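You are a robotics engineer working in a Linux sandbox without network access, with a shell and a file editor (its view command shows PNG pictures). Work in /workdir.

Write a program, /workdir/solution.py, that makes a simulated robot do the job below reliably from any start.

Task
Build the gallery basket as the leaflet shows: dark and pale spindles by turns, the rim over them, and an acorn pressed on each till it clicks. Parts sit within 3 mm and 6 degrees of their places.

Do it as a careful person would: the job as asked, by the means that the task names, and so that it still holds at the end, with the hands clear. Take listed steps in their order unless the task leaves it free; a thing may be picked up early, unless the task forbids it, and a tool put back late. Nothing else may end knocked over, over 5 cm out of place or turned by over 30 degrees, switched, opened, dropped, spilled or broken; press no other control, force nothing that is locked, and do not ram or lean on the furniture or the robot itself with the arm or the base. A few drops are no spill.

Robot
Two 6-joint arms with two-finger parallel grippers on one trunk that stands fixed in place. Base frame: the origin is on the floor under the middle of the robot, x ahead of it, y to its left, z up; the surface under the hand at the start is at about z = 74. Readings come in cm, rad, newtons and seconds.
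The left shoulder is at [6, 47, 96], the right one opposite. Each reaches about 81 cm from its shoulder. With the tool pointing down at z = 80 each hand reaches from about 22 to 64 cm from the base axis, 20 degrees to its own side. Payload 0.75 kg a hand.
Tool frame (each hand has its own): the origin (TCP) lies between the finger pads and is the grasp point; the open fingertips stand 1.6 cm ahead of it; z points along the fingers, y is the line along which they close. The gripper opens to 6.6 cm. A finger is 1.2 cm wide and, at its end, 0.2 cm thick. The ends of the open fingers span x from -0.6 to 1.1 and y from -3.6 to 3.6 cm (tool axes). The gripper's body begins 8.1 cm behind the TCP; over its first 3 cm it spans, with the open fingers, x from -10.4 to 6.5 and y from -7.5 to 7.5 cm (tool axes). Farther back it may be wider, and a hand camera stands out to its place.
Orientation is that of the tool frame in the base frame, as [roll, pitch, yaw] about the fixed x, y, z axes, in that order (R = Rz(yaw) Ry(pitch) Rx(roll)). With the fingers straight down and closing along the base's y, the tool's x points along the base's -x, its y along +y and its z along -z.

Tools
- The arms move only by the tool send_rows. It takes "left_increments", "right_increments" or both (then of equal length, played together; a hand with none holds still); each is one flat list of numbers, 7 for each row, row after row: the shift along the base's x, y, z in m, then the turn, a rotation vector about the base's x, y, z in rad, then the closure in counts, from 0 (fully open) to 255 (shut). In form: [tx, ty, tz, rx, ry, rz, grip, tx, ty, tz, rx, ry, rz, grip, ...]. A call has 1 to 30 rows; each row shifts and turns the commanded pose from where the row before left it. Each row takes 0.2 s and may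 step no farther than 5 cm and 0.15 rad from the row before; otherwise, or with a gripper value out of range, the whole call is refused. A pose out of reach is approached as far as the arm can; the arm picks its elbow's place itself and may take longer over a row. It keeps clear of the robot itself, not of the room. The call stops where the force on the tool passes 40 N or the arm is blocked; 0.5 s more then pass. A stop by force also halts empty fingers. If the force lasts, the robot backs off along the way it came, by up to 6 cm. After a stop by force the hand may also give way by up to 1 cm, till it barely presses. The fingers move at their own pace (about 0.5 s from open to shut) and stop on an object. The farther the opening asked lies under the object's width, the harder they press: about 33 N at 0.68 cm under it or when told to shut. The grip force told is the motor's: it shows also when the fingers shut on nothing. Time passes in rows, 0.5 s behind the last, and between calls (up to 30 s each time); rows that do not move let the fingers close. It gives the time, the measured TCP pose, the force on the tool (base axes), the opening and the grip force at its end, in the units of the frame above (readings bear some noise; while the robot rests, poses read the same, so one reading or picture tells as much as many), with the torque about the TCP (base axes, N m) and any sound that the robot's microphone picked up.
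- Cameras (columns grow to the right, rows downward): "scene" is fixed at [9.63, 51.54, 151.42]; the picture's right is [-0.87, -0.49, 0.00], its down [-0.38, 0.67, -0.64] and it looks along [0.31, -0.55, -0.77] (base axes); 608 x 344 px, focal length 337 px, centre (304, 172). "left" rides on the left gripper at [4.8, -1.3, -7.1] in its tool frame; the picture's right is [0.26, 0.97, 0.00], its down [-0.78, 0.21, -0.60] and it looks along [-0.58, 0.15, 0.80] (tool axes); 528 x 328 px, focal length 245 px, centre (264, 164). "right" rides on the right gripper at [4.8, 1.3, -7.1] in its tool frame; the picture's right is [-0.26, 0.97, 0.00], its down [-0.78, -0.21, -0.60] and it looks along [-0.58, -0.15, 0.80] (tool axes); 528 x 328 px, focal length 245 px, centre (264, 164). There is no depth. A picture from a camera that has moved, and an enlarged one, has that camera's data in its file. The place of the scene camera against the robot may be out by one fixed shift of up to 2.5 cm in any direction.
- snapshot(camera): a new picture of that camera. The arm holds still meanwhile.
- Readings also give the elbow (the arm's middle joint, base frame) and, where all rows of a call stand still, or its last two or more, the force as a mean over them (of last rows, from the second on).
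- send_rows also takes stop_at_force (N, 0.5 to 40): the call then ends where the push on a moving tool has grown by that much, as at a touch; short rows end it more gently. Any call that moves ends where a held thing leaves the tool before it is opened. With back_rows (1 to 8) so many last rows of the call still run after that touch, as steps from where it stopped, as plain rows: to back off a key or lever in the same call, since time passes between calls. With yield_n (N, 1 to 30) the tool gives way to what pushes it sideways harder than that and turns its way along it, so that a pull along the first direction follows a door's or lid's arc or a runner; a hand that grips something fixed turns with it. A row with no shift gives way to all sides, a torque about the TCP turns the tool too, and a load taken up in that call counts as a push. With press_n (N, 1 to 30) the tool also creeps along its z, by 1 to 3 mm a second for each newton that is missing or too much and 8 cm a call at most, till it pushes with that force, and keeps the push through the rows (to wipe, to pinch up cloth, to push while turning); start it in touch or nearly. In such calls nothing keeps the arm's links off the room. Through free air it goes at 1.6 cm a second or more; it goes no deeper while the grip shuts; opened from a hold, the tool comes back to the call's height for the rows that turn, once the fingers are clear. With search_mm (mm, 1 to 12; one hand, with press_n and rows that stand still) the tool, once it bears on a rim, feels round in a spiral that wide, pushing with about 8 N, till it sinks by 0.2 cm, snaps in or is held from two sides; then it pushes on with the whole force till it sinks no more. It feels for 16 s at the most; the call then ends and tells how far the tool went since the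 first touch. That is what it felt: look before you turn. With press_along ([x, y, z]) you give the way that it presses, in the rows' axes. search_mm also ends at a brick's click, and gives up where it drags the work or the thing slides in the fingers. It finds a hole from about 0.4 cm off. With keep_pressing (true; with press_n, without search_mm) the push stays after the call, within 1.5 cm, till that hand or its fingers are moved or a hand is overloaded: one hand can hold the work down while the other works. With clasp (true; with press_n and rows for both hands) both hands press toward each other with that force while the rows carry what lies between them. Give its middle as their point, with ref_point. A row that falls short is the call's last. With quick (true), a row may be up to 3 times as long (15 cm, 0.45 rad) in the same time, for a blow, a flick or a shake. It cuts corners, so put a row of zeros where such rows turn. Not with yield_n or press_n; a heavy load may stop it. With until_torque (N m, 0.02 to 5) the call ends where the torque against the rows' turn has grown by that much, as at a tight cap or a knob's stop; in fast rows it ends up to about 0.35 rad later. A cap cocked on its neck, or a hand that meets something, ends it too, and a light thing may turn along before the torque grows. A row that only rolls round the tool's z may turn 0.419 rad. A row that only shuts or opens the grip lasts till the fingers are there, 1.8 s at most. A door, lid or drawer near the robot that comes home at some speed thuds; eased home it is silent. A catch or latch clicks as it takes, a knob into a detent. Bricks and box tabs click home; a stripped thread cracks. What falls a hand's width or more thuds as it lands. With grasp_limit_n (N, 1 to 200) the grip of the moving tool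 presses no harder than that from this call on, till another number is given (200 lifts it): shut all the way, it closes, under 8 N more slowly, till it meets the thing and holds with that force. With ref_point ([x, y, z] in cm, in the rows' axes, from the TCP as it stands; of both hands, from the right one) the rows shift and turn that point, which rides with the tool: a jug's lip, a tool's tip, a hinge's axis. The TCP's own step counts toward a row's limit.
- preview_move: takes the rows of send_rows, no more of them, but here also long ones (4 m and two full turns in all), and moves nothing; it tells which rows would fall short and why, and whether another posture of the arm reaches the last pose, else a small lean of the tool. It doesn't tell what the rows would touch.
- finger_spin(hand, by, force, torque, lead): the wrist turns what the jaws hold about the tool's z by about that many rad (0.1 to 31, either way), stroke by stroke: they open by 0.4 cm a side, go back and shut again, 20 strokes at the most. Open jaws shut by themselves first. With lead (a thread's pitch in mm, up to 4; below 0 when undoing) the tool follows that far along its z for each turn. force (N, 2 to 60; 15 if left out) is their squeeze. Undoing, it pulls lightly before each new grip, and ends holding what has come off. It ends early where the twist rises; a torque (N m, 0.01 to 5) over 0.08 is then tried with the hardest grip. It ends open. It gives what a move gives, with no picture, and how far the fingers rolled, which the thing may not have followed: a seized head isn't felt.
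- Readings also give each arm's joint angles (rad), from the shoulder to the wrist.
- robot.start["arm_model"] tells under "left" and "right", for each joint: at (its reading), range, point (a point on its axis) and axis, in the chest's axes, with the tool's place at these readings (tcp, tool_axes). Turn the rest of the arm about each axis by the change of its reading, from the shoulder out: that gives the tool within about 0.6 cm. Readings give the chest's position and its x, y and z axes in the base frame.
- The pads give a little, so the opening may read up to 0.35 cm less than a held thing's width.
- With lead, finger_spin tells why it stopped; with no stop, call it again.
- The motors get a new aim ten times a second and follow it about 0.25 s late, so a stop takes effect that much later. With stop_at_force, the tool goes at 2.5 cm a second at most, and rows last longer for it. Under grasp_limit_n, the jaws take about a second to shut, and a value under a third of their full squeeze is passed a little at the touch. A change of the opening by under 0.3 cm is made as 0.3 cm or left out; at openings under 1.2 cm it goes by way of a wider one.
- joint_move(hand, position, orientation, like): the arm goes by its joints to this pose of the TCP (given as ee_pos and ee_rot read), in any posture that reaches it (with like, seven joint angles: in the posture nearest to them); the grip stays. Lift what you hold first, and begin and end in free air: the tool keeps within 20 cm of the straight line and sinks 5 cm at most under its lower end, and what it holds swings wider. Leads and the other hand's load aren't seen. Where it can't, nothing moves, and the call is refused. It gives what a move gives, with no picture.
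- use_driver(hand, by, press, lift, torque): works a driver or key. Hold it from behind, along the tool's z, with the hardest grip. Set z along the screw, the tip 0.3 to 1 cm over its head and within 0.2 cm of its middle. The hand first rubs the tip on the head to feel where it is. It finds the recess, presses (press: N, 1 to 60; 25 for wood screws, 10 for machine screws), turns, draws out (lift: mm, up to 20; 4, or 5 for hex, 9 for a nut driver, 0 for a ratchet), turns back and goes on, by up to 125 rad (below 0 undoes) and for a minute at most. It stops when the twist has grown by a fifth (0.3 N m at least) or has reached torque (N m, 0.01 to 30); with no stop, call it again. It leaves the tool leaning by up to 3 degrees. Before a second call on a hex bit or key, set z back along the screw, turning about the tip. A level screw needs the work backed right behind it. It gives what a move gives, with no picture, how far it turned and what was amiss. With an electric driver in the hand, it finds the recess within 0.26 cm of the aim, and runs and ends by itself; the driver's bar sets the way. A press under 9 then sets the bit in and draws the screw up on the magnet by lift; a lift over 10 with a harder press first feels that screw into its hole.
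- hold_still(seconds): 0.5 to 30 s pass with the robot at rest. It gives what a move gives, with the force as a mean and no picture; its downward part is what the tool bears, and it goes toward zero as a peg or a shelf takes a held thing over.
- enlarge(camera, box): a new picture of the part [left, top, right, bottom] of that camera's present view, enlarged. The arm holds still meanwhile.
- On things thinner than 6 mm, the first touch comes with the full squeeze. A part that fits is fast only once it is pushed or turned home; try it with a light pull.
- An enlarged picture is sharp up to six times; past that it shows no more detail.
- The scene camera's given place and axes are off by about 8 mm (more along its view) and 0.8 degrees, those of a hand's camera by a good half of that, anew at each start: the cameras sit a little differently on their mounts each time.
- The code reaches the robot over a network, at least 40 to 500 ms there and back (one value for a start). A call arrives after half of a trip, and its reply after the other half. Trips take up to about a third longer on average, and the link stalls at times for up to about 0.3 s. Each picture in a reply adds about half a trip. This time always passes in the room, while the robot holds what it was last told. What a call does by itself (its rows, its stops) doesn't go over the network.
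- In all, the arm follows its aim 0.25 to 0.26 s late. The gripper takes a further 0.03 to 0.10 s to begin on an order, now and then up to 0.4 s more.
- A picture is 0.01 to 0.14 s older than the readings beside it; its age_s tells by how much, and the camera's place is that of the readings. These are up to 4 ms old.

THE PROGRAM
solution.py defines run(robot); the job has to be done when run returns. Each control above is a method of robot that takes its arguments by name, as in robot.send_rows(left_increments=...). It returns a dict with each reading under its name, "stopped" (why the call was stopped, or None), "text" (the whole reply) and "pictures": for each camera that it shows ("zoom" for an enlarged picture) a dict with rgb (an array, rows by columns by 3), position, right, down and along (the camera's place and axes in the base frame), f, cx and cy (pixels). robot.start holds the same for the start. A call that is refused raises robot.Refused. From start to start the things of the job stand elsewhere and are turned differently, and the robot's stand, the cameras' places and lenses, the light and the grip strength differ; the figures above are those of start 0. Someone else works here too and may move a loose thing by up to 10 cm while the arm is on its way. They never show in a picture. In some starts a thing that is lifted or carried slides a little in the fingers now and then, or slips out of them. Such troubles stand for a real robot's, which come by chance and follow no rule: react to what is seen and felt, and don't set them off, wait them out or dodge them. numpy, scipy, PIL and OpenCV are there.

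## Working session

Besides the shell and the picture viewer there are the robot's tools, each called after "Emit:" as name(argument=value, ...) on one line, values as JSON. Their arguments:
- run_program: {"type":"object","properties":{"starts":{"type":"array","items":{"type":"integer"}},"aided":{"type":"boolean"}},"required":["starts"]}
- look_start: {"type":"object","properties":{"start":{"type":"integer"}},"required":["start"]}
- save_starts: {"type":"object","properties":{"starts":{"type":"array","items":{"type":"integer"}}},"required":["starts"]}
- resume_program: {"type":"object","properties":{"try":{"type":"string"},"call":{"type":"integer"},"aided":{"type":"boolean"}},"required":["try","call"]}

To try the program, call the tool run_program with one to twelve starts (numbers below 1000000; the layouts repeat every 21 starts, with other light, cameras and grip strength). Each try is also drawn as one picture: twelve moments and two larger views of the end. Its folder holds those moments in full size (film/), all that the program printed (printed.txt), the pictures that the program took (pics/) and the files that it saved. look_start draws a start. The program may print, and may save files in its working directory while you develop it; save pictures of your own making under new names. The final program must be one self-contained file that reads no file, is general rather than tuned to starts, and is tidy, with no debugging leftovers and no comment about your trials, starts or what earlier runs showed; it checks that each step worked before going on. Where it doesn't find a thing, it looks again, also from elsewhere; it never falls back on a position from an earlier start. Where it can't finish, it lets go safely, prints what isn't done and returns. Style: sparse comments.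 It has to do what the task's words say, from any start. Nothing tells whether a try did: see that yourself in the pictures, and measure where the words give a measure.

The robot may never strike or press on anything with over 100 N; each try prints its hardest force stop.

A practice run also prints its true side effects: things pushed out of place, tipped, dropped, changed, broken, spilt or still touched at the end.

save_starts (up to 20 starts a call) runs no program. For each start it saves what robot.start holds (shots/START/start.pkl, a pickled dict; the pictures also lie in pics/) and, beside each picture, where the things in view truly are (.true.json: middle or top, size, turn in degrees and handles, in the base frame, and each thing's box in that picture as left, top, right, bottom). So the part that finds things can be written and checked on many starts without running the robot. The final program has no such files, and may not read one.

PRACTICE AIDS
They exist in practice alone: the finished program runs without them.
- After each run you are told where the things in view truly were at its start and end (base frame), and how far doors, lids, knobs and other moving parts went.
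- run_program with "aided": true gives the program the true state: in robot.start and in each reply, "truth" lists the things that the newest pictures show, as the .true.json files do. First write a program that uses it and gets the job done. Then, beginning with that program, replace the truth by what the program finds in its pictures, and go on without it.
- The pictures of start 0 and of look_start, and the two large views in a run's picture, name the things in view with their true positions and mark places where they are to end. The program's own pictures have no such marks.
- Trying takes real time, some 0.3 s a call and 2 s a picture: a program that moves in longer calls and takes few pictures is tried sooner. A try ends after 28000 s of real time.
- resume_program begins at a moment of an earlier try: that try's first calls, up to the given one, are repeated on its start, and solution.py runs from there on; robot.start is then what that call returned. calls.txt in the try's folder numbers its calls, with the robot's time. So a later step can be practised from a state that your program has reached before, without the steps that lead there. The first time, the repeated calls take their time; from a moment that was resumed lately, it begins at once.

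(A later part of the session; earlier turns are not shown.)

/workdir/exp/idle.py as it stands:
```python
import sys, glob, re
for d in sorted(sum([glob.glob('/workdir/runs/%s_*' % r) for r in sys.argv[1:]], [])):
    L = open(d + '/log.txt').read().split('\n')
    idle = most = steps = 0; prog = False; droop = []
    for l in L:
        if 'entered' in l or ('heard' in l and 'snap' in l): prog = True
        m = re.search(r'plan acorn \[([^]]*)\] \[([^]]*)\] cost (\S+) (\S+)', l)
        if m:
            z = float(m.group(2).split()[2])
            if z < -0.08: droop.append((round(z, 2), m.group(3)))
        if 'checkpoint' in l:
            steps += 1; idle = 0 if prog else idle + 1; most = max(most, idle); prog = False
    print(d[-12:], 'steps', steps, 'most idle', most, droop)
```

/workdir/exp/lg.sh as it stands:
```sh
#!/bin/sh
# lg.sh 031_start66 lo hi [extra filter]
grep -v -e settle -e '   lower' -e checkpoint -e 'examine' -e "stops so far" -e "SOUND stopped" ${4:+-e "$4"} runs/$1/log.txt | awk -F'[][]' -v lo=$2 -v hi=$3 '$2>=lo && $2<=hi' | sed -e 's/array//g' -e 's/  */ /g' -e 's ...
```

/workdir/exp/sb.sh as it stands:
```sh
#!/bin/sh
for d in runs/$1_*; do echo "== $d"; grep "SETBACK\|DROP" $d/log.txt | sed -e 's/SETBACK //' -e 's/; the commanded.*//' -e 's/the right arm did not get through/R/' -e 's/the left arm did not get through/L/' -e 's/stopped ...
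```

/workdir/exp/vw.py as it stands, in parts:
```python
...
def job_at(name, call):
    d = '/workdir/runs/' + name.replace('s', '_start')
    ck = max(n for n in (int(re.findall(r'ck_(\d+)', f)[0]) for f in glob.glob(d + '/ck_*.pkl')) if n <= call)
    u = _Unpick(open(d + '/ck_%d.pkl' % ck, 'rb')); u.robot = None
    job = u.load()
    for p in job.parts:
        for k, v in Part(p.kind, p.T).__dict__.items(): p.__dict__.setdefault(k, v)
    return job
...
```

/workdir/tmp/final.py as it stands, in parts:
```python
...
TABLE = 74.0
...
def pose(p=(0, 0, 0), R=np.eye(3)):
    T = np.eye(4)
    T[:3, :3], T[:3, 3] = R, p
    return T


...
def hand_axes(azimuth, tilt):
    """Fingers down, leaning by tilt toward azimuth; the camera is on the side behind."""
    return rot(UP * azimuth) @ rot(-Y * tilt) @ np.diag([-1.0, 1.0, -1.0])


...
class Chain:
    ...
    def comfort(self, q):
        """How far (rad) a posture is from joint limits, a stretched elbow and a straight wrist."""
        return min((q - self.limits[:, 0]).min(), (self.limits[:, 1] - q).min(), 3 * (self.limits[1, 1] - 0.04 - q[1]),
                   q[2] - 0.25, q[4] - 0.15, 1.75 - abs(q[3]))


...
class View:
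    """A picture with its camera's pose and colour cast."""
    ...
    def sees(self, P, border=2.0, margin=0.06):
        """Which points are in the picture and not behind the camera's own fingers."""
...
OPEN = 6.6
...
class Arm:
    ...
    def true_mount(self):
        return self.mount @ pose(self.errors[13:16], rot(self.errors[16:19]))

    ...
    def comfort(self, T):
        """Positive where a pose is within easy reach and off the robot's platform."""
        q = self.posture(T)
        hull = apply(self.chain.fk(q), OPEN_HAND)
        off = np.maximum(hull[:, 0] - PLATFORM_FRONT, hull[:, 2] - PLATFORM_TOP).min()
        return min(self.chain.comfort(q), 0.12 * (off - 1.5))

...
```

Emit:
run_program(starts=[65,93,103,107,114,115,116,117,118,119,120,121])

```text
start 65: the program ran to its end; ended at 1501 s after 1128 calls; force stops 0; side effects: none; picture: runs/036_start65/film.png
truly, at the start (base frame, cm): basket dish middle [49.6, -3.7, 74.9], turned -91.0 degrees; walnut spindle middle [56.1, -19.0, 79.6], turned 94.0 degrees; maple spindle middle [60.6, 29.7, 79.6], turned 71.0 degrees; walnut spindle middle [56.5, -24.0, 79.6], turned 94.0 degrees; maple spindle middle [59.0, 25.0, 79.6], turned 71.0 degrees; walnut spindle middle [56.9, -28.9, 79.6], turned 94.0 degrees; maple spindle middle [57.3, 20.3, 79.6], turned 71.0 degrees; walnut spindle middle [57.3, -33.9, 79.6], turned 94.0 degrees; maple spindle middle [55.7, 15.6, 79.6], turned 71.0 degrees; basket rim middle [36.8, 20.2, 74.6], turned -178.0 degrees; acorn finial middle [62.6, -3.3, 74.9], turned -76.0 degrees; acorn finial middle [29.6, -13.3, 74.9], turned 46.0 degrees; acorn finial middle [48.5, -29.8, 74.9], turned -84.0 degrees; acorn finial middle [31.4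, -2.0, 74.9], turned -139.0 degrees; acorn finial middle [62.9, -8.2, 74.9], turned 124.0 degrees; acorn finial middle [42.4, -16.1, 74.9], turned 51.0 degrees
truly, at the end (base frame, cm): basket dish middle [37.7, -1.0, 74.9], turned -88.0 degrees; walnut spindle middle [43.0, 4.7, 79.5], turned 118.0 degrees; maple spindle middle [29.9, -1.2, 79.4], turned 32.0 degrees; walnut spindle middle [43.4, -6.3, 79.4], turned 127.0 degrees; maple spindle middle [45.5, -0.7, 79.4], turned 42.0 degrees; walnut spindle middle [32.3, -6.7, 79.4], turned 134.0 degrees; maple spindle middle [37.9, -8.8, 79.5], turned 45.0 degrees; basket rim middle [37.7, -1.0, 82.6], turned -178.0 degrees; acorn finial middle [29.9, -1.2, 84.4], turned 18.0 degrees; acorn finial middle [32.3, -6.7, 84.4], turned 96.0 degrees; acorn finial middle [37.9, -8.8, 84.4], turned 127.0 degrees; acorn finial middle [43.0, 4.7, 84.4], turned 14.0 degrees; acorn finial middle [37.5, 6.8, 84.4], turned 126.0 degrees; acorn finial middle [32.0, 4.4, 84.4], turned 17.0 degrees; acorn finial middle [43.4, -6.3, 84.4], turned -97.0 degrees; acorn finial middle [45.5, -0.7, 84.4], turned 99.0 degrees
seated [4, 4, 1, 8] unclicked 0 setbacks 1

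start 93: the program ran to its end; ended at 1994 s after 1076 calls; force stops 0; side effects: none; picture: runs/036_start93/film.png
truly, at the start (base frame, cm): basket dish middle [45.7, 13.8, 74.9], turned -172.0 degrees; walnut spindle middle [56.7, -5.0, 79.6], turned 83.0 degrees; maple spindle middle [57.3, 44.2, 79.6], turned 95.0 degrees; walnut spindle middle [56.2, -10.0, 79.6], turned 83.0 degrees; maple spindle middle [57.8, 39.2, 79.6], turned 95.0 degrees; walnut spindle middle [55.6, -15.0, 79.6], turned 83.0 degrees; maple spindle middle [58.3, 34.3, 79.6], turned 95.0 degrees; walnut spindle middle [55.0, -19.9, 79.6], turned 83.0 degrees; maple spindle middle [58.8, 29.3, 79.6], turned 95.0 degrees; basket rim middle [43.3, 38.9, 74.6], turned -96.0 degrees; acorn finial middle [63.3, -3.4, 74.9], turned -57.0 degrees; acorn finial middle [44.1, -17.9, 74.9], turned -89.0 degrees; acorn finial middle [68.8, -30.9, 74.9], turned 51.0 degrees; acorn finial middle [52.5, -28.7, 74.9], turned -94.0 degrees; acorn finial middle [37.7, -13.5, 74.9], turned 58.0 degrees; acorn finial middle [34.7, -32.9, 74.9], turned -109.0 degrees
truly, at the end (base frame, cm): basket dish middle [41.6, -1.1, 74.9], turned 178.0 degrees; walnut spindle middle [47.3, 4.2, 79.4], turned 93.0 degrees; maple spindle middle [49.4, -1.4, 79.4], turned 43.0 degrees; walnut spindle middle [36.2, 4.6, 79.4], turned 102.0 degrees; maple spindle middle [41.9, 6.6, 79.4], turned 44.0 degrees; walnut spindle middle [46.9, -6.8, 79.4], turned 98.0 degrees; maple spindle middle [33.8, -0.8, 79.4], turned 50.0 degrees; walnut spindle middle [35.8, -6.4, 79.4], turned 99.0 degrees; maple spindle middle [41.3, -8.9, 79.4], turned 46.0 degrees; basket rim middle [41.6, -1.1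, 82.6], turned 178.0 degrees; acorn finial middle [47.3, 4.2, 84.4], turned 77.0 degrees; acorn finial middle [33.8, -0.8, 84.4], turned 132.0 degrees; acorn finial middle [49.4, -1.4, 84.4], turned -62.0 degrees; acorn finial middle [46.9, -6.8, 84.4], turned 128.0 degrees; acorn finial middle [41.9, 6.6, 84.4], turned -90.0 degrees; acorn finial middle [41.3, -8.9, 84.4], turned -177.0 degrees
seated [4, 4, 1, 8] unclicked 0 setbacks 3

start 103: the program ran to its end; ended at 1539 s after 986 calls; force stops 0; side effects: none; picture: runs/036_start103/film.png
truly, at the start (base frame, cm): basket dish middle [52.5, 16.4, 74.9], turned 176.0 degrees; walnut spindle middle [59.5, 1.4, 79.6], turned 95.0 degrees; maple spindle middle [54.5, 48.0, 79.6], turned 86.0 degrees; walnut spindle middle [60.0, -3.6, 79.6], turned 95.0 degrees; maple spindle middle [54.1, 43.0, 79.6], turned 86.0 degrees; walnut spindle middle [60.4, -8.6, 79.6], turned 95.0 degrees; maple spindle middle [53.8, 38.0, 79.6], turned 86.0 degrees; walnut spindle middle [60.9, -13.6, 79.6], turned 95.0 degrees; maple spindle middle [53.5, 33.0, 79.6], turned 86.0 degrees; basket rim middle [34.6, 43.4, 74.6], turned 163.0 degrees; acorn finial middle [38.0, -6.0, 74.9], turned 60.0 degrees; acorn finial middle [49.3, -19.7, 74.9], turned -177.0 degrees; acorn finial middle [36.3, 3.0, 74.9], turned 10.0 degrees; acorn finial middle [48.3, -4.0, 74.9], turned -61.0 degrees; acorn finial middle [36.4, 12.1, 74.9], turned 4.0 degrees; acorn finial middle [30.3, 8.0, 74.9], turned -32.0 degrees
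truly, at the end (base frame, cm): basket dish middle [37.3, -1.3, 74.9], turned 164.0 degrees; walnut spindle middle [41.1, -8.1, 79.4], turned 78.0 degrees; walnut spindle middle [44.1, 2.5, 79.4], turned 123.0 degrees; maple spindle middle [39.4, 6.2, 79.4], turned 33.0 degrees; walnut spindle middle [33.5, 5.5, 79.4], turned 110.0 degrees; maple spindle middle [35.2, -8.8, 79.4], turned 42.0 degrees; maple spindle middle [44.8, -3.4, 79.4], turned 54.0 degrees; basket rim middle [37.3, -1.3, 82.6], turned 164.0 degrees; acorn finial middle [39.4, 6.2, 84.4], turned -90.0 degrees; acorn finial middle [35.2, -8.8, 84.4], turned -20.0 degrees; acorn finial middle [44.1, 2.5, 84.4], turned -3.0 degrees; acorn finial middle [30.5, -5.1, 84.4], turned 24.0 degrees; acorn finial middle [33.5, 5.5, 84.4], turned -99.0 degrees; acorn finial middle [41.1, -8.1, 84.4], turned 136.0 degrees; acorn finial middle [29.7, 0.8, 84.4], turned 75.0 degrees; acorn finial middle [44.8, -3.4, 84.4], turned -1.0 degrees
seated [4, 4, 1, 8] unclicked 0 setbacks 0

start 107: the program ran to its end; ended at 1642 s after 1205 calls; force stops 0; side effects: none; picture: runs/036_start107/film.png
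truly, at the start (base frame, cm): basket dish middle [49.6, -3.7, 74.9], turned -91.0 degrees; walnut spindle middle [56.1, -19.0, 79.6], turned 94.0 degrees; maple spindle middle [60.6, 29.7, 79.6], turned 71.0 degrees; walnut spindle middle [56.5, -24.0, 79.6], turned 94.0 degrees; maple spindle middle [59.0, 25.0, 79.6], turned 71.0 degrees; walnut spindle middle [56.9, -28.9, 79.6], turned 94.0 degrees; maple spindle middle [57.3, 20.3, 79.6], turned 71.0 degrees; walnut spindle middle [57.3, -33.9, 79.6], turned 94.0 degrees; maple spindle middle [55.7, 15.6, 79.6], turned 71.0 degrees; basket rim middle [36.8, 20.2, 74.6], turned -178.0 degrees; acorn finial middle [62.6, -3.3, 74.9], turned -76.0 degrees; acorn finial middle [29.6, -13.3, 74.9], turned 46.0 degrees; acorn finial middle [48.5, -29.8, 74.9], turned -84.0 degrees; acorn finial middle [31.4, -2.0, 74.9], turned -139.0 degrees; acorn finial middle [62.9, -8.2, 74.9], turned 124.0 degrees; acorn finial middle [42.4, -16.1, 74.9], turned 51.0 degrees
truly, at the end (base frame, cm): basket dish middle [37.6, -1.4, 74.9], turned -93.0 degrees; walnut spindle middle [43.4, 3.8, 79.4], turned 130.0 degrees; walnut spindle middle [42.8, -7.2, 79.4], turned 122.0 degrees; maple spindle middle [45.4, -1.8, 79.4], turned 45.0 degrees; walnut spindle middle [31.8, -6.6, 79.4], turned 149.0 degrees; basket rim middle [37.6, -1.4, 82.6], turned 177.0 degrees; acorn finial middle [43.4, 3.8, 84.4], turned -146.0 degrees; acorn finial middle [31.8, -6.6, 84.4], turned 103.0 degrees; acorn finial middle [32.4, 4.4, 84.4], turned 6.0 degrees; acorn finial middle [38.0, 6.4, 84.4], turned 12.0 degrees; acorn finial middle [29.8, -1.0, 84.4], turned 24.0 degrees; acorn finial middle [42.8, -7.2, 84.4], turned 84.0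 degrees; drive disc middle [43.0, -61.5, 74.4], turned -90.0 degrees; mill head middle [54.0, -64.5, 76.0], turned -90.0 degrees
seated [4, 4, 1, 8] unclicked 0 setbacks 1

start 114: the program ran to its end; ended at 1675 s after 1069 calls; force stops 0; side effects: none; picture: runs/036_start114/film.png
truly, at the start (base frame, cm): basket dish middle [45.7, 13.8, 74.9], turned -172.0 degrees; walnut spindle middle [56.7, -5.1, 79.6], turned 83.0 degrees; maple spindle middle [57.4, 44.2, 79.6], turned 95.0 degrees; walnut spindle middle [56.2, -10.0, 79.6], turned 83.0 degrees; maple spindle middle [57.8, 39.2, 79.6], turned 95.0 degrees; walnut spindle middle [55.6, -15.0, 79.6], turned 83.0 degrees; maple spindle middle [58.3, 34.2, 79.6], turned 95.0 degrees; walnut spindle middle [55.0, -19.9, 79.6], turned 83.0 degrees; maple spindle middle [58.8, 29.3, 79.6], turned 95.0 degrees; basket rim middle [43.4, 38.9, 74.6], turned -96.0 degrees; acorn finial middle [63.3, -3.4, 74.9], turned -57.0 degrees; acorn finial middle [44.1, -17.9, 74.9], turned -89.0 degrees; acorn finial middle [68.8, -30.9, 74.9], turned 51.0 degrees; acorn finial middle [52.5, -28.7, 74.9], turned -94.0 degrees; acorn finial middle [37.7, -13.5, 74.9], turned 58.0 degrees; acorn finial middle [34.7, -32.9, 74.9], turned -109.0 degrees
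truly, at the end (base frame, cm): basket dish middle [41.4, -1.2, 74.9], turned 178.0 degrees; walnut spindle middle [47.0, 4.1, 79.4], turned 90.0 degrees; maple spindle middle [49.2, -1.4, 79.4], turned 49.0 degrees; maple spindle middle [41.6, 6.6, 79.4], turned 55.0 degrees; walnut spindle middle [46.7, -6.9, 79.4], turned 95.0 degrees; walnut spindle middle [35.7, -6.5, 79.4], turned 92.0 degrees; maple spindle middle [41.2, -9.0, 79.4], turned 46.0 degrees; basket rim middle [41.3, -1.2, 82.6], turned 178.0 degrees; acorn finial middle [47.0, 4.1, 84.4], turned -52.0 degrees; acorn finial middle [35.7, -6.5, 84.4], turned 52.0 degrees; acorn finial middle [36.0, 4.5, 84.4], turned 29.0 degrees; acorn finial middle [33.6, -1.0, 84.4], turned 149.0 degrees; acorn finial middle [49.2, -1.4, 84.4], turned 32.0 degrees; acorn finial middle [46.7, -6.9, 84.4], turned 40.0 degrees; acorn finial middle [41.6, 6.6, 84.4], turned 59.0 degrees; acorn finial middle [41.2, -9.0, 84.4], turned 94.0 degrees
seated [4, 4, 1, 8] unclicked 0 setbacks 1

start 115: the program ran to its end; ended at 1515 s after 1022 calls; force stops 0; side effects: none; picture: runs/036_start115/film.png
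truly, at the start (base frame, cm): basket dish middle [53.6, 5.9, 74.9], turned -90.0 degrees; walnut spindle middle [50.8, -9.5, 79.6], turned 99.0 degrees; maple spindle middle [62.6, 39.2, 79.6], turned 85.0 degrees; walnut spindle middle [51.6, -14.5, 79.6], turned 99.0 degrees; maple spindle middle [62.2, 34.2, 79.6], turned 85.0 degrees; walnut spindle middle [52.4, -19.4, 79.6], turned 99.0 degrees; maple spindle middle [61.8, 29.2, 79.6], turned 85.0 degrees; walnut spindle middle [53.2, -24.3, 79.6], turned 99.0 degrees; maple spindle middle [61.4, 24.3, 79.6], turned 85.0 degrees; basket rim middle [44.0, 36.3, 74.6], turned 168.0 degrees; acorn finial middle [66.6, 12.4, 74.9], turned 158.0 degrees; acorn finial middle [67.0, -32.7, 74.9], turned 32.0 degrees; acorn finial middle [38.5, 10.4, 74.9], turned 156.0 degrees; acorn finial middle [40.6, -11.6, 74.9], turned 145.0 degrees; acorn finial middle [44.5, -18.8, 74.9], turned 133.0 degrees; acorn finial middle [34.8, -14.5, 74.9], turned -113.0 degrees
truly, at the end (base frame, cm): basket dish middle [41.3, 1.5, 74.9], turned -95.0 degrees; maple spindle middle [42.0, 9.3, 79.5], turned 52.0 degrees; walnut spindle middle [46.3, -4.5, 79.4], turned 104.0 degrees; maple spindle middle [33.5, 2.2, 79.4], turned 53.0 degrees; walnut spindle middle [35.3, -3.5, 79.4], turned 129.0 degrees; maple spindle middle [49.1, 0.8, 79.4], turned 59.0 degrees; walnut spindle middle [47.3, 6.5, 79.5], turned 125.0 degrees; maple spindle middle [40.6, -6.3, 79.4], turned 54.0 degrees; basket rim middle [41.3, 1.5, 82.6], turned 85.0 degrees; acorn finial middle [42.0, 9.3, 84.4], turned 25.0 degrees; acorn finial middle [49.1, 0.8, 84.4], turned -180.0 degrees; acorn finial middle [36.3, 7.5, 84.4], turned -136.0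 degrees; acorn finial middle [35.3, -3.5, 84.4], turned 173.0 degrees; acorn finial middle [46.3, -4.5, 84.4], turned -26.0 degrees; acorn finial middle [33.5, 2.2, 84.4], turned 155.0 degrees; acorn finial middle [47.3, 6.5, 84.4], turned -148.0 degrees
seated [4, 4, 1, 8] unclicked 0 setbacks 0

start 116: the program ran to its end; ended at 1632 s after 1146 calls; force stops 0; side effects: none; picture: runs/036_start116/film.png
truly, at the start (base frame, cm): basket dish middle [44.4, 12.1, 74.9], turned -92.0 degrees; walnut spindle middle [46.6, -2.5, 79.6], turned 111.0 degrees; maple spindle middle [51.2, 43.1, 79.6], turned 87.0 degrees; walnut spindle middle [48.4, -7.2, 79.6], turned 111.0 degrees; maple spindle middle [50.9, 38.1, 79.6], turned 87.0 degrees; walnut spindle middle [50.1, -11.8, 79.6], turned 111.0 degrees; maple spindle middle [50.7, 33.1, 79.6], turned 87.0 degrees; walnut spindle middle [51.9, -16.5, 79.6], turned 111.0 degrees; maple spindle middle [50.4, 28.1, 79.6], turned 87.0 degrees; basket rim middle [33.3, 42.2, 74.6], turned -92.0 degrees; acorn finial middle [63.0, -9.2, 74.9], turned 95.0 degrees; acorn finial middle [39.8, 27.3, 74.9], turned -68.0 degrees; acorn finial middle [40.2, -18.1, 74.9], turned -79.0 degrees; acorn finial middle [46.7, -27.7, 74.9], turned -165.0 degrees; acorn finial middle [28.7, 8.6, 74.9], turned -154.0 degrees; acorn finial middle [35.6, -11.1, 74.9], turned -96.0 degrees
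truly, at the end (base frame, cm): basket dish middle [31.1, 1.8, 74.9], turned -113.0 degrees; walnut spindle middle [38.3, 4.8, 79.4], turned 120.0 degrees; maple spindle middle [23.9, 4.8, 79.4], turned 65.0 degrees; walnut spindle middle [28.1, 9.0, 79.4], turned 127.0 degrees; maple spindle middle [34.1, 9.0, 79.4], turned 50.0 degrees; walnut spindle middle [34.1, -5.4, 79.4], turned 132.0 degrees; maple spindle middle [28.1, -5.4, 79.4], turned 44.0 degrees; walnut spindle middle [23.9, -1.2, 79.4], turned 99.0 degrees; basket rim middle [31.1, 1.8, 82.6], turned -112.0 degrees; acorn finial middle [38.3, -1.2, 84.4], turned 147.0 degrees; acorn finial middle [28.1, 9.0, 84.4], turned -108.0 degrees; acorn finial middle [23.9, -1.2, 84.4], turned 85.0 degrees; acorn finial middle [38.3, 4.8, 84.4], turned -149.0 degrees; acorn finial middle [34.1, 9.0, 84.4], turned -72.0 degrees; acorn finial middle [28.1, -5.4, 84.4], turned 102.0 degrees; acorn finial middle [23.9, 4.8, 84.4], turned -76.0 degrees
seated [4, 4, 1, 8] unclicked 0 setbacks 2

start 117: the program ran to its end; ended at 1669 s after 1043 calls; force stops 0; side effects: none; picture: runs/036_start117/film.png
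truly, at the start (base frame, cm): basket dish middle [40.5, 13.8, 74.9], turned 88.0 degrees; walnut spindle middle [51.9, -14.5, 79.6], turned 108.0 degrees; maple spindle middle [56.5, 37.2, 79.6], turned 94.0 degrees; walnut spindle middle [53.4, -19.3, 79.6], turned 108.0 degrees; maple spindle middle [56.9, 32.3, 79.6], turned 94.0 degrees; walnut spindle middle [54.9, -24.1, 79.6], turned 108.0 degrees; maple spindle middle [57.3, 27.3, 79.6], turned 94.0 degrees; walnut spindle middle [56.4, -28.8, 79.6], turned 108.0 degrees; maple spindle middle [57.6, 22.3, 79.6], turned 94.0 degrees; basket rim middle [37.3, 34.4, 74.6], turned 178.0 degrees; acorn finial middle [57.0, 5.0, 74.9], turned -41.0 degrees; acorn finial middle [60.0, 10.8, 74.9], turned 131.0 degrees; acorn finial middle [31.9, -4.0, 74.9], turned -77.0 degrees; acorn finial middle [43.7, -10.1, 74.9], turned 77.0 degrees; acorn finial middle [36.2, -26.6, 74.9], turned 176.0 degrees; acorn finial middle [32.6, -12.4, 74.9], turned -36.0 degrees
truly, at the end (base frame, cm): basket dish middle [37.6, -1.0, 74.9], turned 81.0 degrees; walnut spindle middle [43.9, 3.6, 79.4], turned 134.0 degrees; maple spindle middle [38.9, 6.7, 79.4], turned 55.0 degrees; walnut spindle middle [42.2, -7.3, 79.4], turned 136.0 degrees; maple spindle middle [45.3, -2.2, 79.5], turned 61.0 degrees; basket rim middle [37.6, -1.0, 82.6], turned 81.0 degrees; acorn finial middle [43.9, 3.6, 84.4], turned -5.0 degrees; acorn finial middle [33.0, 5.3, 84.4], turned -151.0 degrees; acorn finial middle [31.3, -5.5, 84.4], turned 15.0 degrees; acorn finial middle [38.9, 6.7, 84.4], turned -4.0 degrees; acorn finial middle [29.9, 0.3, 84.4], turned 112.0 degrees; acorn finial middle [42.2, -7.3, 84.4], turned 5.0 degrees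; acorn finial middle [45.2, -2.2, 84.4], turned -39.0 degrees; drive disc middle [43.0, -51.5, 74.4], turned -90.0 degrees; mill head middle [54.0, -54.5, 76.0], turned -90.0 degrees; drilled spindle block middle [56.8, 30.0, 75.0], turned -86.0 degrees
seated [4, 4, 1, 8] unclicked 0 setbacks 1

start 118: the program ran to its end; ended at 1925 s after 1192 calls; force stops 0; side effects: none; picture: runs/036_start118/film.png
truly, at the start (base frame, cm): basket dish middle [43.1, 9.4, 74.9], turned -90.0 degrees; walnut spindle middle [41.0, -10.2, 79.6], turned 100.0 degrees; maple spindle middle [53.7, 41.0, 79.6], turned 75.0 degrees; walnut spindle middle [41.9, -15.2, 79.6], turned 100.0 degrees; maple spindle middle [52.4, 36.2, 79.6], turned 75.0 degrees; walnut spindle middle [42.8, -20.1, 79.6], turned 100.0 degrees; maple spindle middle [51.1, 31.3, 79.6], turned 75.0 degrees; maple spindle middle [49.8, 26.5, 79.6], turned 75.0 degrees; basket rim middle [34.7, 36.1, 74.6], turned -9.0 degrees; acorn finial middle [27.2, -6.0, 74.9], turned -169.0 degrees; acorn finial middle [51.4, -18.6, 74.9], turned -89.0 degrees; acorn finial middle [52.3, -10.5, 74.9], turned 79.0 degrees; acorn finial middle [29.5, 9.8, 74.9], turned 115.0 degrees; acorn finial middle [25.8, -26.7, 74.9], turned -142.0 degrees; acorn finial middle [34.4, -30.3, 74.9], turned -176.0 degrees; acorn finial middle [34.7, -3.6, 74.9], turned -103.0 degrees
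truly, at the end (base frame, cm): basket dish middle [32.8, 0.2, 74.9], turned -97.0 degrees; walnut spindle middle [39.0, 5.0, 79.4], turned 111.0 degrees; maple spindle middle [33.8, 7.9, 79.4], turned 20.0 degrees; walnut spindle middle [37.6, -5.9, 79.4], turned 125.0 degrees; maple spindle middle [40.5, -0.8, 79.4], turned 52.0 degrees; maple spindle middle [31.8, -7.5, 79.4], turned 44.0 degrees; basket rim middle [32.8, 0.2, 82.6], turned -52.0 degrees; acorn finial middle [38.9, 5.0, 84.4], turned 49.0 degrees; acorn finial middle [31.8, -7.5, 84.4], turned -37.0 degrees; acorn finial middle [26.7, -4.5, 84.4], turned -72.0 degrees; acorn finial middle [28.0, 6.4, 84.4], turned -68.0 degrees; acorn finial middle [25.1, 1.2, 84.4], turned -28.0 degrees; acorn finial middle [37.6, -5.9, 84.4], turned 143.0 degrees; acorn finial middle [40.5, -0.8, 84.4], turned 23.0 degrees; acorn finial middle [33.8, 7.9, 84.4], turned 63.0 degrees; drive disc middle [38.0, -51.5, 74.4], turned -90.0 degrees
seated [4, 4, 1, 8] unclicked 0 setbacks 0

start 119: the program ran to its end; ended at 1540 s after 1036 calls; force stops 0; side effects: none; picture: runs/036_start119/film.png
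truly, at the start (base frame, cm): basket dish middle [57.1, 10.6, 74.9], turned -90.0 degrees; walnut spindle middle [60.8, -5.1, 79.6], turned 85.0 degrees; maple spindle middle [61.4, 43.6, 79.6], turned 83.0 degrees; walnut spindle middle [60.3, -10.1, 79.6], turned 85.0 degrees; maple spindle middle [60.8, 38.6, 79.6], turned 83.0 degrees; walnut spindle middle [59.9, -15.1, 79.6], turned 85.0 degrees; maple spindle middle [60.2, 33.6, 79.6], turned 83.0 degrees; walnut spindle middle [59.4, -20.1, 79.6], turned 85.0 degrees; maple spindle middle [59.6, 28.7, 79.6], turned 83.0 degrees; basket rim middle [43.4, 43.0, 74.6], turned -171.0 degrees; acorn finial middle [51.4, 23.8, 74.9], turned -107.0 degrees; acorn finial middle [67.2, -15.5, 74.9], turned -98.0 degrees; acorn finial middle [46.5, 28.1, 74.9], turned 34.0 degrees; acorn finial middle [37.7, 10.5, 74.9], turned 141.0 degrees; acorn finial middle [37.3, -13.9, 74.9], turned 26.0 degrees; acorn finial middle [47.4, -9.8, 74.9], turned 29.0 degrees
truly, at the end (base frame, cm): basket dish middle [41.9, -0.9, 74.9], turned -95.0 degrees; walnut spindle middle [47.8, 4.2, 79.4], turned 94.0 degrees; maple spindle middle [49.6, -1.5, 79.5], turned 35.0 degrees; walnut spindle middle [36.8, 5.1, 79.4], turned 110.0 degrees; maple spindle middle [42.5, 6.9, 79.4], turned 40.0 degrees; walnut spindle middle [46.9, -6.8, 79.4], turned 103.0 degrees; walnut spindle middle [35.9, -5.9, 79.4], turned 127.0 degrees; maple spindle middle [41.2, -8.6, 79.4], turned 49.0 degrees; basket rim middle [41.8, -0.8, 82.6], turned 85.0 degrees; acorn finial middle [42.5, 6.9, 84.4], turned -99.0 degrees; acorn finial middle [49.6, -1.5, 84.4], turned 20.0 degrees; acorn finial middle [36.8, 5.1, 84.4], turned 36.0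 degrees; acorn finial middle [47.8, 4.2, 84.4], turned 1.0 degrees; acorn finial middle [46.9, -6.8, 84.4], turned 119.0 degrees; acorn finial middle [35.9, -5.9, 84.4], turned 146.0 degrees; acorn finial middle [34.1, -0.2, 84.4], turned 126.0 degrees
seated [4, 4, 1, 8] unclicked 0 setbacks 0

start 120: the program ran to its end; ended at 1375 s after 1038 calls; force stops 0; side effects: none; picture: runs/036_start120/film.png
truly, at the start (base frame, cm): basket dish middle [53.9, -0.7, 74.9], turned -180.0 degrees; walnut spindle middle [54.9, -19.6, 79.6], turned 93.0 degrees; maple spindle middle [61.1, 30.7, 79.6], turned 72.0 degrees; walnut spindle middle [55.1, -24.6, 79.6], turned 93.0 degrees; maple spindle middle [59.6, 25.9, 79.6], turned 72.0 degrees; walnut spindle middle [55.4, -29.6, 79.6], turned 93.0 degrees; maple spindle middle [58.0, 21.1, 79.6], turned 72.0 degrees; walnut spindle middle [55.7, -34.6, 79.6], turned 93.0 degrees; maple spindle middle [56.5, 16.4, 79.6], turned 72.0 degrees; basket rim middle [40.9, 20.7, 74.6], turned -101.0 degrees; acorn finial middle [29.5, -32.1, 74.9], turned 121.0 degrees; acorn finial middle [47.6, -22.9, 74.9], turned -78.0 degrees; acorn finial middle [41.6, -32.0, 74.9], turned 115.0 degrees; acorn finial middle [58.0, -13.2, 74.9], turned -76.0 degrees; acorn finial middle [35.1, -46.2, 74.9], turned 146.0 degrees; acorn finial middle [45.0, -43.0, 74.9], turned -26.0 degrees
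truly, at the end (base frame, cm): basket dish middle [36.4, -0.8, 74.9], turned -179.0 degrees; walnut spindle middle [41.7, 4.8, 79.4], turned 115.0 degrees; maple spindle middle [36.1, 7.0, 79.4], turned 35.0 degrees; maple spindle middle [28.6, -1.0, 79.4], turned 32.0 degrees; maple spindle middle [44.1, -0.6, 79.4], turned 49.0 degrees; walnut spindle middle [31.0, -6.5, 79.4], turned 151.0 degrees; maple spindle middle [36.5, -8.7, 79.4], turned 43.0 degrees; basket rim middle [36.4, -0.9, 82.6], turned -89.0 degrees; acorn finial middle [31.0, -6.5, 84.4], turned -27.0 degrees; acorn finial middle [28.6, -1.0, 84.4], turned 104.0 degrees; acorn finial middle [36.1, 7.0, 84.4], turned 16.0 degrees; acorn finial middle [44.1, -0.6, 84.4], turned 5.0 degrees; acorn finial middle [41.7, 4.8, 84.4], turned 31.0 degrees; drive disc middle [43.0, -61.5, 74.4], turned -90.0 degrees; mill head middle [54.0, -64.5, 76.0], turned -90.0 degrees
seated [4, 4, 1, 8] unclicked 0 setbacks 0

start 121: the program ran to its end; ended at 1383 s after 1083 calls; force stops 0; side effects: none; picture: runs/036_start121/film.png
truly, at the start (base frame, cm): basket dish middle [39.4, -3.3, 74.9], turned -100.0 degrees; walnut spindle middle [51.5, -19.1, 79.6], turned 89.0 degrees; maple spindle middle [59.0, 27.6, 79.6], turned 88.0 degrees; walnut spindle middle [51.4, -24.1, 79.6], turned 89.0 degrees; maple spindle middle [58.8, 22.6, 79.6], turned 88.0 degrees; walnut spindle middle [51.4, -29.1, 79.6], turned 89.0 degrees; maple spindle middle [58.6, 17.6, 79.6], turned 88.0 degrees; walnut spindle middle [51.3, -34.1, 79.6], turned 89.0 degrees; maple spindle middle [58.4, 12.6, 79.6], turned 88.0 degrees; basket rim middle [31.5, 21.9, 74.6], turned -65.0 degrees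; acorn finial middle [34.3, -35.5, 74.9], turned 32.0 degrees; acorn finial middle [27.4, -25.8, 74.9], turned -86.0 degrees; acorn finial middle [57.1, -41.9, 74.9], turned -158.0 degrees; acorn finial middle [33.5, -27.5, 74.9], turned 82.0 degrees; acorn finial middle [45.1, -30.4, 74.9], turned 117.0 degrees; acorn finial middle [26.1, -19.3, 74.9], turned -98.0 degrees
truly, at the end (base frame, cm): basket dish middle [34.6, -1.8, 74.9], turned -100.0 degrees; walnut spindle middle [41.0, 2.7, 79.4], turned 111.0 degrees; maple spindle middle [35.9, 5.9, 79.4], turned 53.0 degrees; walnut spindle middle [30.1, 4.5, 79.5], turned 121.0 degrees; maple spindle middle [26.9, -0.5, 79.4], turned 47.0 degrees; walnut spindle middle [39.1, -8.2, 79.4], turned 120.0 degrees; maple spindle middle [42.3, -3.1, 79.4], turned 70.0 degrees; maple spindle middle [33.2, -9.5, 79.4], turned 62.0 degrees; basket rim middle [34.6, -1.8, 82.6], turned -55.0 degrees; acorn finial middle [39.1, -8.2, 84.4], turned -31.0 degrees; acorn finial middle [35.9, 5.9, 84.4], turned -50.0 degrees; acorn finial middle [42.3, -3.1, 84.4], turned 7.0 degrees; acorn finial middle [26.9, -0.5, 84.4], turned -6.0 degrees; acorn finial middle [33.2, -9.5, 84.4], turned -53.0 degrees; acorn finial middle [28.2, -6.3, 84.4], turned -29.0 degrees; acorn finial middle [30.1, 4.5, 84.4], turned -20.0 degrees
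seated [4, 4, 1, 8] unclicked 0 setbacks 0
```

```bash
cd /workdir && rm -rf tmp/src_036 && cp -r src tmp/src_036 && exp/sb.sh 036; python3 exp/idle.py 036; for s in 65 93 103 107 114 115 116 117 118 119 120 121; do echo $s $(grep -c "droop -0.[123]" runs/036_start$s/log.txt); done; grep -h "SOUND" runs/036_*/log.txt | cut -d' ' -f2-6 | sort | uniq -c | sort -rn | head
```

```text
== runs/036_start103
== runs/036_start107
[196] the acorn part cannot be taken where it lies
== runs/036_start114
[138] the acorn part cannot be taken where it lies
== runs/036_start115
== runs/036_start116
[66] the acorn part is not where it was
[560] the rim part does not go all the way down
== runs/036_start117
[170] the dish part is not where it was
== runs/036_start118
== runs/036_start119
== runs/036_start120
== runs/036_start121
== runs/036_start65
[482] the pale part is not where it was
== runs/036_start93
[140] the acorn part cannot be taken where it lies
[159] L: out of reach
036_start103 steps 47 most idle 9 []
036_start107 steps 52 most idle 7 []
036_start114 steps 51 most idle 7 []
036_start115 steps 48 most idle 6 []
036_start116 steps 52 most idle 8 []
036_start117 steps 51 most idle 9 []
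036_start118 steps 57 most idle 7 []
036_start119 steps 48 most idle 7 []
036_start120 steps 46 most idle 9 []
036_start121 steps 51 most idle 9 []
/036_start65 steps 53 most idle 8 []
/036_start93 steps 51 most idle 8 []
65 0
93 0
103 0
107 3
114 0
115 0
116 0
117 3
118 15
119 0
120 0
121 0
     96 SOUND heard snap
      2 SOUND left hand out of
```

View /workdir/runs/036_start120/film.png

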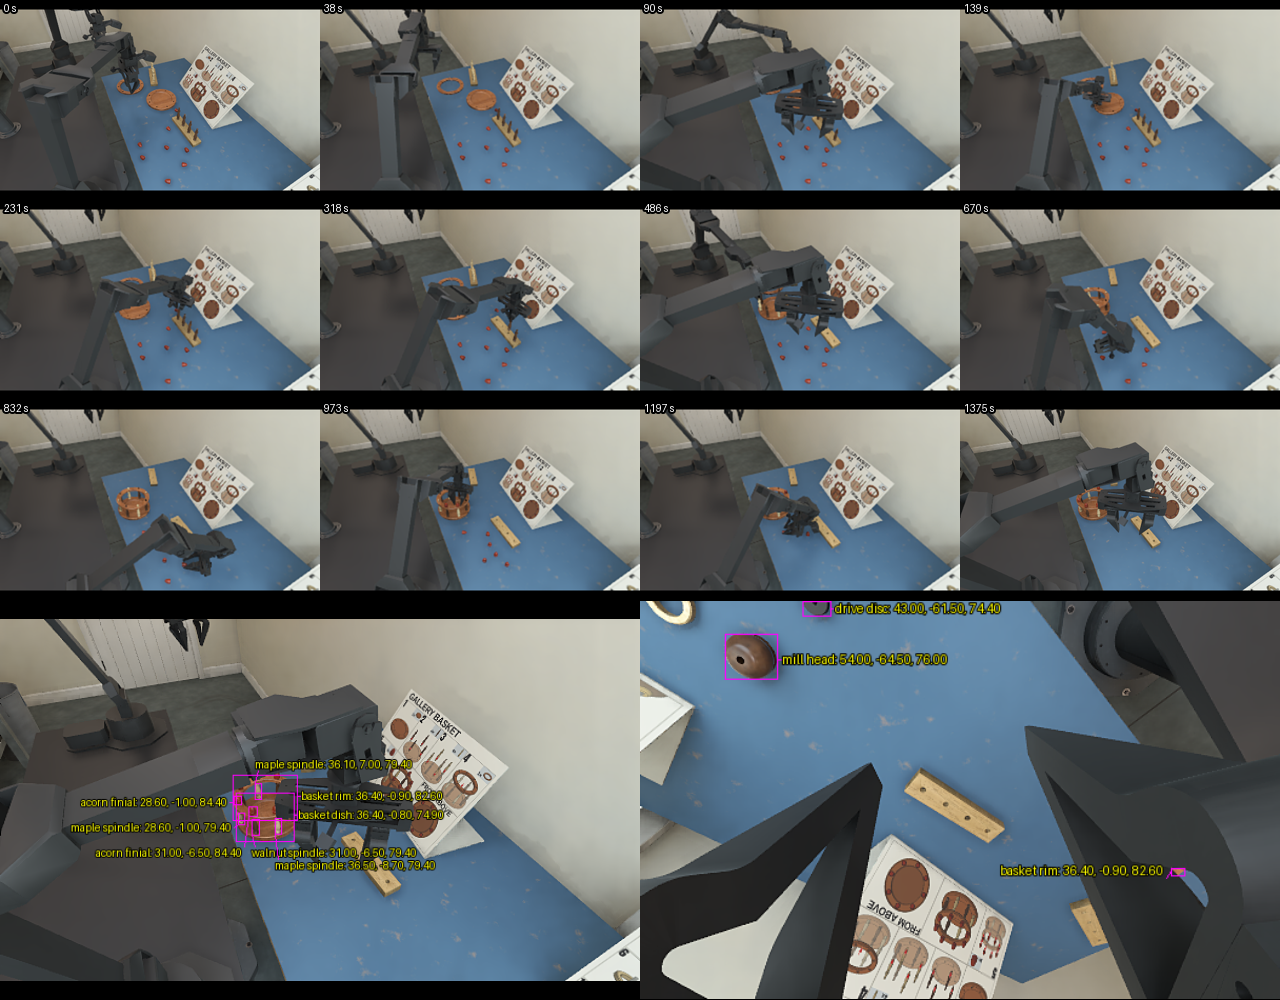

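```bash
cd /workdir && exp/lg.sh 036_start93 138 215 | cut -c1-230 | head -70; echo; exp/lg.sh 036_start116 520 620 | grep -v "settle" | cut -c1-200 | head -70
```

```text
[140] refit acorn [ 0.01 0.02 -0.03 0. -0. 0. ] share 0.97 n 131 droop 0.00
[140] plan acorn [62.12 -2.42 74.94] [ 0.54 -0.84 0. ] cost 4.00 None
[140] plan acorn [62.12 -2.42 74.94] [ 0.54 -0.84 0. ] cost 4.00 None
[140] sweep 0
[140] plan acorn [62.12 -2.42 74.94] [ 0.54 -0.84 0. ] cost inf None
[140] SETBACK the acorn part cannot be taken where it lies
[141] plan acorn [62.12 -2.42 74.94] [ 0.54 -0.84 0. ] cost inf None
[144] refit dish [-0.01 0.04 -0.03 0. -0. -0. ] share 0.96 n 252 droop 0.00
[153] refit dish [ 0.03 0.06 0.1 -0.01 0. -0.01] share 0.96 n 136 droop 0.00
[159] SOUND left hand out of reach, approached as far as the arm can row 2 (row 2: the arm can't take that pose from this posture; short by 0.4 cm and 0.07 rad)
[159] SETBACK the left arm did not get through: out of reach
[160] SOUND left hand out of reach, approached as far as the arm can row 2 (row 2: the arm can't take that pose from this posture; short by 0.6 cm and 0.0 rad)
[160] SETBACK the left arm did not get through: out of reach
[160] plan acorn [62.12 -2.42 74.94] [ 0.54 -0.84 0. ] cost inf None
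[165] refit dish [-0.09 -0.18 -0.05 0.01 0. 0. ] share 0.95 n 251 droop 0.00
[170] refit dish [-0.06 0.14 0.05 -0.01 -0. -0. ] share 0.97 n 134 droop 0.00
[177] tow left floor 1.082760535155262 [ 0.25 -0.3 -0.92] [ 0.19 -0.34 -0.92]
[215] towed [41.29 -0.75 74. ] [40.5 -1. 74. ]
[215] plan acorn [62.12 -2.42 74.94] [ 0.54 -0.84 0. ] cost inf None
[215] plan dark [56.5 -5. 74.9] [0. 0. 1.] cost 0.34 ('right', ([ 0.37, 0.31, -0.88]), ([46.92, 4.58, 74.7 ]))

[520] seated -0.02822594786640309
[524] check pale [-0.08 0.06 0. 0. 0. -0. ] share 0.94 n 179
[524] plan rim [33.1 42.21 74. ] [0. 0. 1.] cost 0.03 ('left', ([ 0., 0., -1.]), ([30.83, 1.84, 82.17]))
[529] refit rim [0. 0.02 0.03 0. 0. 0. ] share 0.99 n 224 droop 0.00
[531] refit rim [-0.03 0.03 0.06 -0. 0. -0. ] share 0.99 n 231 droop 0.00
[534] at grip [-0.11 -0.04 -0.03 0. 0. 0. ]
[535] gripped 2.37
[537] in hand [ 0.05 0.05 -0.11 0.02 -0.01 0.01] shares [0.96] 152
[541] basket [-0.03 0.02 0.02 -0.01 0. 0. ] share 0.87 n 157 doubt 0.057
[542] in hand [-0.01 0.01 0.07 -0.01 -0. 0. ] shares [0.93] 111
[549] hover [-0.12 -0.01 0.24]
[552] entered 0
[559] seated 0.02553759154179147
[560] in hand [ 0.25 -0.11 -0.58 0.03 -0.06 0.02] shares [0.64 0.62 0.62 0.59 0.63 0.38 0.6 0.27 0.58 0.61 0.61 0.63 0.61 0.61 0.62] 85
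[560] rim at [-0.31 0.28 0.6 -0.05 -0.06 -0.03]
[560] SETBACK the rim part does not go all the way down
[565] basket [ 0.02 0.01 0.04 -0.01 0. -0. ] share 0.81 n 118 doubt 0.082
[567] basket [ 0.03 -0.04 0. -0. -0. -0.01] share 0.85 n 170 doubt 0.026
[571] in hand [-0.05 -0.05 -0.07 0.01 0.03 -0.01] shares [0.81] 106
[573] hover [-0.11 0.09 0.4 ]
[576] entered 0
[582] seated 0.19228523095998185
[583] in hand [0.05 0.11 0.31 0. 0.01 0.01] shares [0.58 0.59 0.58 0.57 0.62 0.58 0.4 0.36 0.39 0.56 0.57 0.56 0.61 0.6 0.62] 73
[583] rim at [ 0.04 0.06 -0.1 -0.01 -0.03 -0.01]
[587] check rim [ 0.05 0.03 -0. 0. 0. -0. ] share 0.82 n 123
[591] refit acorn [ 0. 0. -0.02 0. 0. 0. ] share 0.99 n 120 droop 0.02
[591] plan acorn [ 39.71 -16.93 74.96] [ 0.19 -0.98 0. ] cost 1.58 ('right', ([-0.25, 0.61, -0.75]), ([ 40., -30., 74.]))
[594] refit acorn [ 0.05 0. 0.03 -0. 0. 0. ] share 0.97 n 131 droop 0.00
[597] refit acorn [-0.01 -0.05 0.04 0. -0. 0. ] share 0.99 n 137 droop 0.01
[600] at grip [-0.01 -0.12 -0.03 -0. 0. 0. ]
[601] gripped 1.73
[618] refit acorn [-0. -0. 0.01 0. -0. -0. ] share 0.99 n 130 droop 0.01
[618] plan acorn [ 37.57 -22.77 75.03] [-0.9 -0.43 0. ] cost 4.00 None
[618] plan acorn [ 37.57 -22.77 75.03] [-0.9 -0.43 0. ] cost 0.10 ('right', ([-0., -0., -1.]), ([ 39.65, -21.14, 74.94]))
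```

```bash
cd /workdir && cat > exp/pk2.py <<'EOF'
exec(open('/workdir/exp/vw.py').read())
for name in ('036s120', '036s116', '036s119'):
    job = job_at(name, 9999)
    P = np.array([p.middle for p in job.parts])
    for arm in job.arms:
        for tilt in (0, 0.3, 0.5):
            row = []
            for az in (1.0, 1.2, 1.4, 1.57, 1.8, 2.0):
                T = pose(arm.base * (1, 1, 0) + (27, 0, TABLE + 35), hand_axes(-arm.sign * az, tilt))
                v = View(arm.lens, T @ arm.true_mount(), T, OPEN)
                row.append('%2d(%.2f)' % (v.sees(P).sum(), arm.comfort(T)))
            print(name, arm.side, tilt, ' '.join(row))
EOF
python3 exp/pk2.py
```

```text
036s120 left 0  6(0.48) 16(0.48) 18(0.48) 18(0.48) 18(0.48) 18(0.48)
036s120 left 0.3  4(0.60) 12(0.55) 18(0.49) 18(0.45) 18(0.39) 16(0.34)
036s120 left 0.5  2(0.65) 12(0.56) 18(0.47) 18(0.40) 18(0.32) 13(0.25)
036s120 right 0  4(0.55) 12(0.55) 18(0.55) 18(0.55) 18(0.55) 18(0.55)
036s120 right 0.3  0(0.67) 10(0.62) 18(0.57) 18(0.52) 18(0.46) 13(0.41)
036s120 right 0.5  7(0.72)  9(0.63) 17(0.54) 18(0.47) 18(0.39) 14(0.32)
036s116 left 0  0(0.55)  8(0.55) 16(0.55) 18(0.55) 18(0.55) 18(0.55)
036s116 left 0.3  3(0.67)  4(0.62) 14(0.56) 18(0.52) 18(0.46) 18(0.41)
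036s116 left 0.5 15(0.71) 11(0.63) 12(0.54) 18(0.47) 18(0.38) 17(0.32)
036s116 right 0  2(0.56) 10(0.56) 18(0.56) 18(0.56) 18(0.56) 18(0.56)
036s116 right 0.3  0(0.69)  8(0.63) 18(0.58) 18(0.53) 18(0.48) 15(0.43)
036s116 right 0.5  9(0.73)  9(0.64) 17(0.56) 18(0.49) 18(0.40) 15(0.33)
036s119 left 0  4(0.55) 14(0.55) 18(0.55) 18(0.55) 18(0.55) 14(0.55)
036s119 left 0.3  4(0.68) 12(0.62) 18(0.57) 18(0.52) 18(0.46) 10(0.42)
036s119 left 0.5  5(0.72) 10(0.63) 18(0.55) 18(0.48) 17(0.39) 11(0.32)
036s119 right 0 12(0.55) 18(0.55) 18(0.55) 18(0.55) 18(0.55) 12(0.55)
036s119 right 0.3  7(0.68) 18(0.62) 18(0.57) 18(0.52) 18(0.46) 10(0.42)
036s119 right 0.5  7(0.72) 15(0.63) 18(0.54) 18(0.47) 17(0.39) 10(0.32)
```

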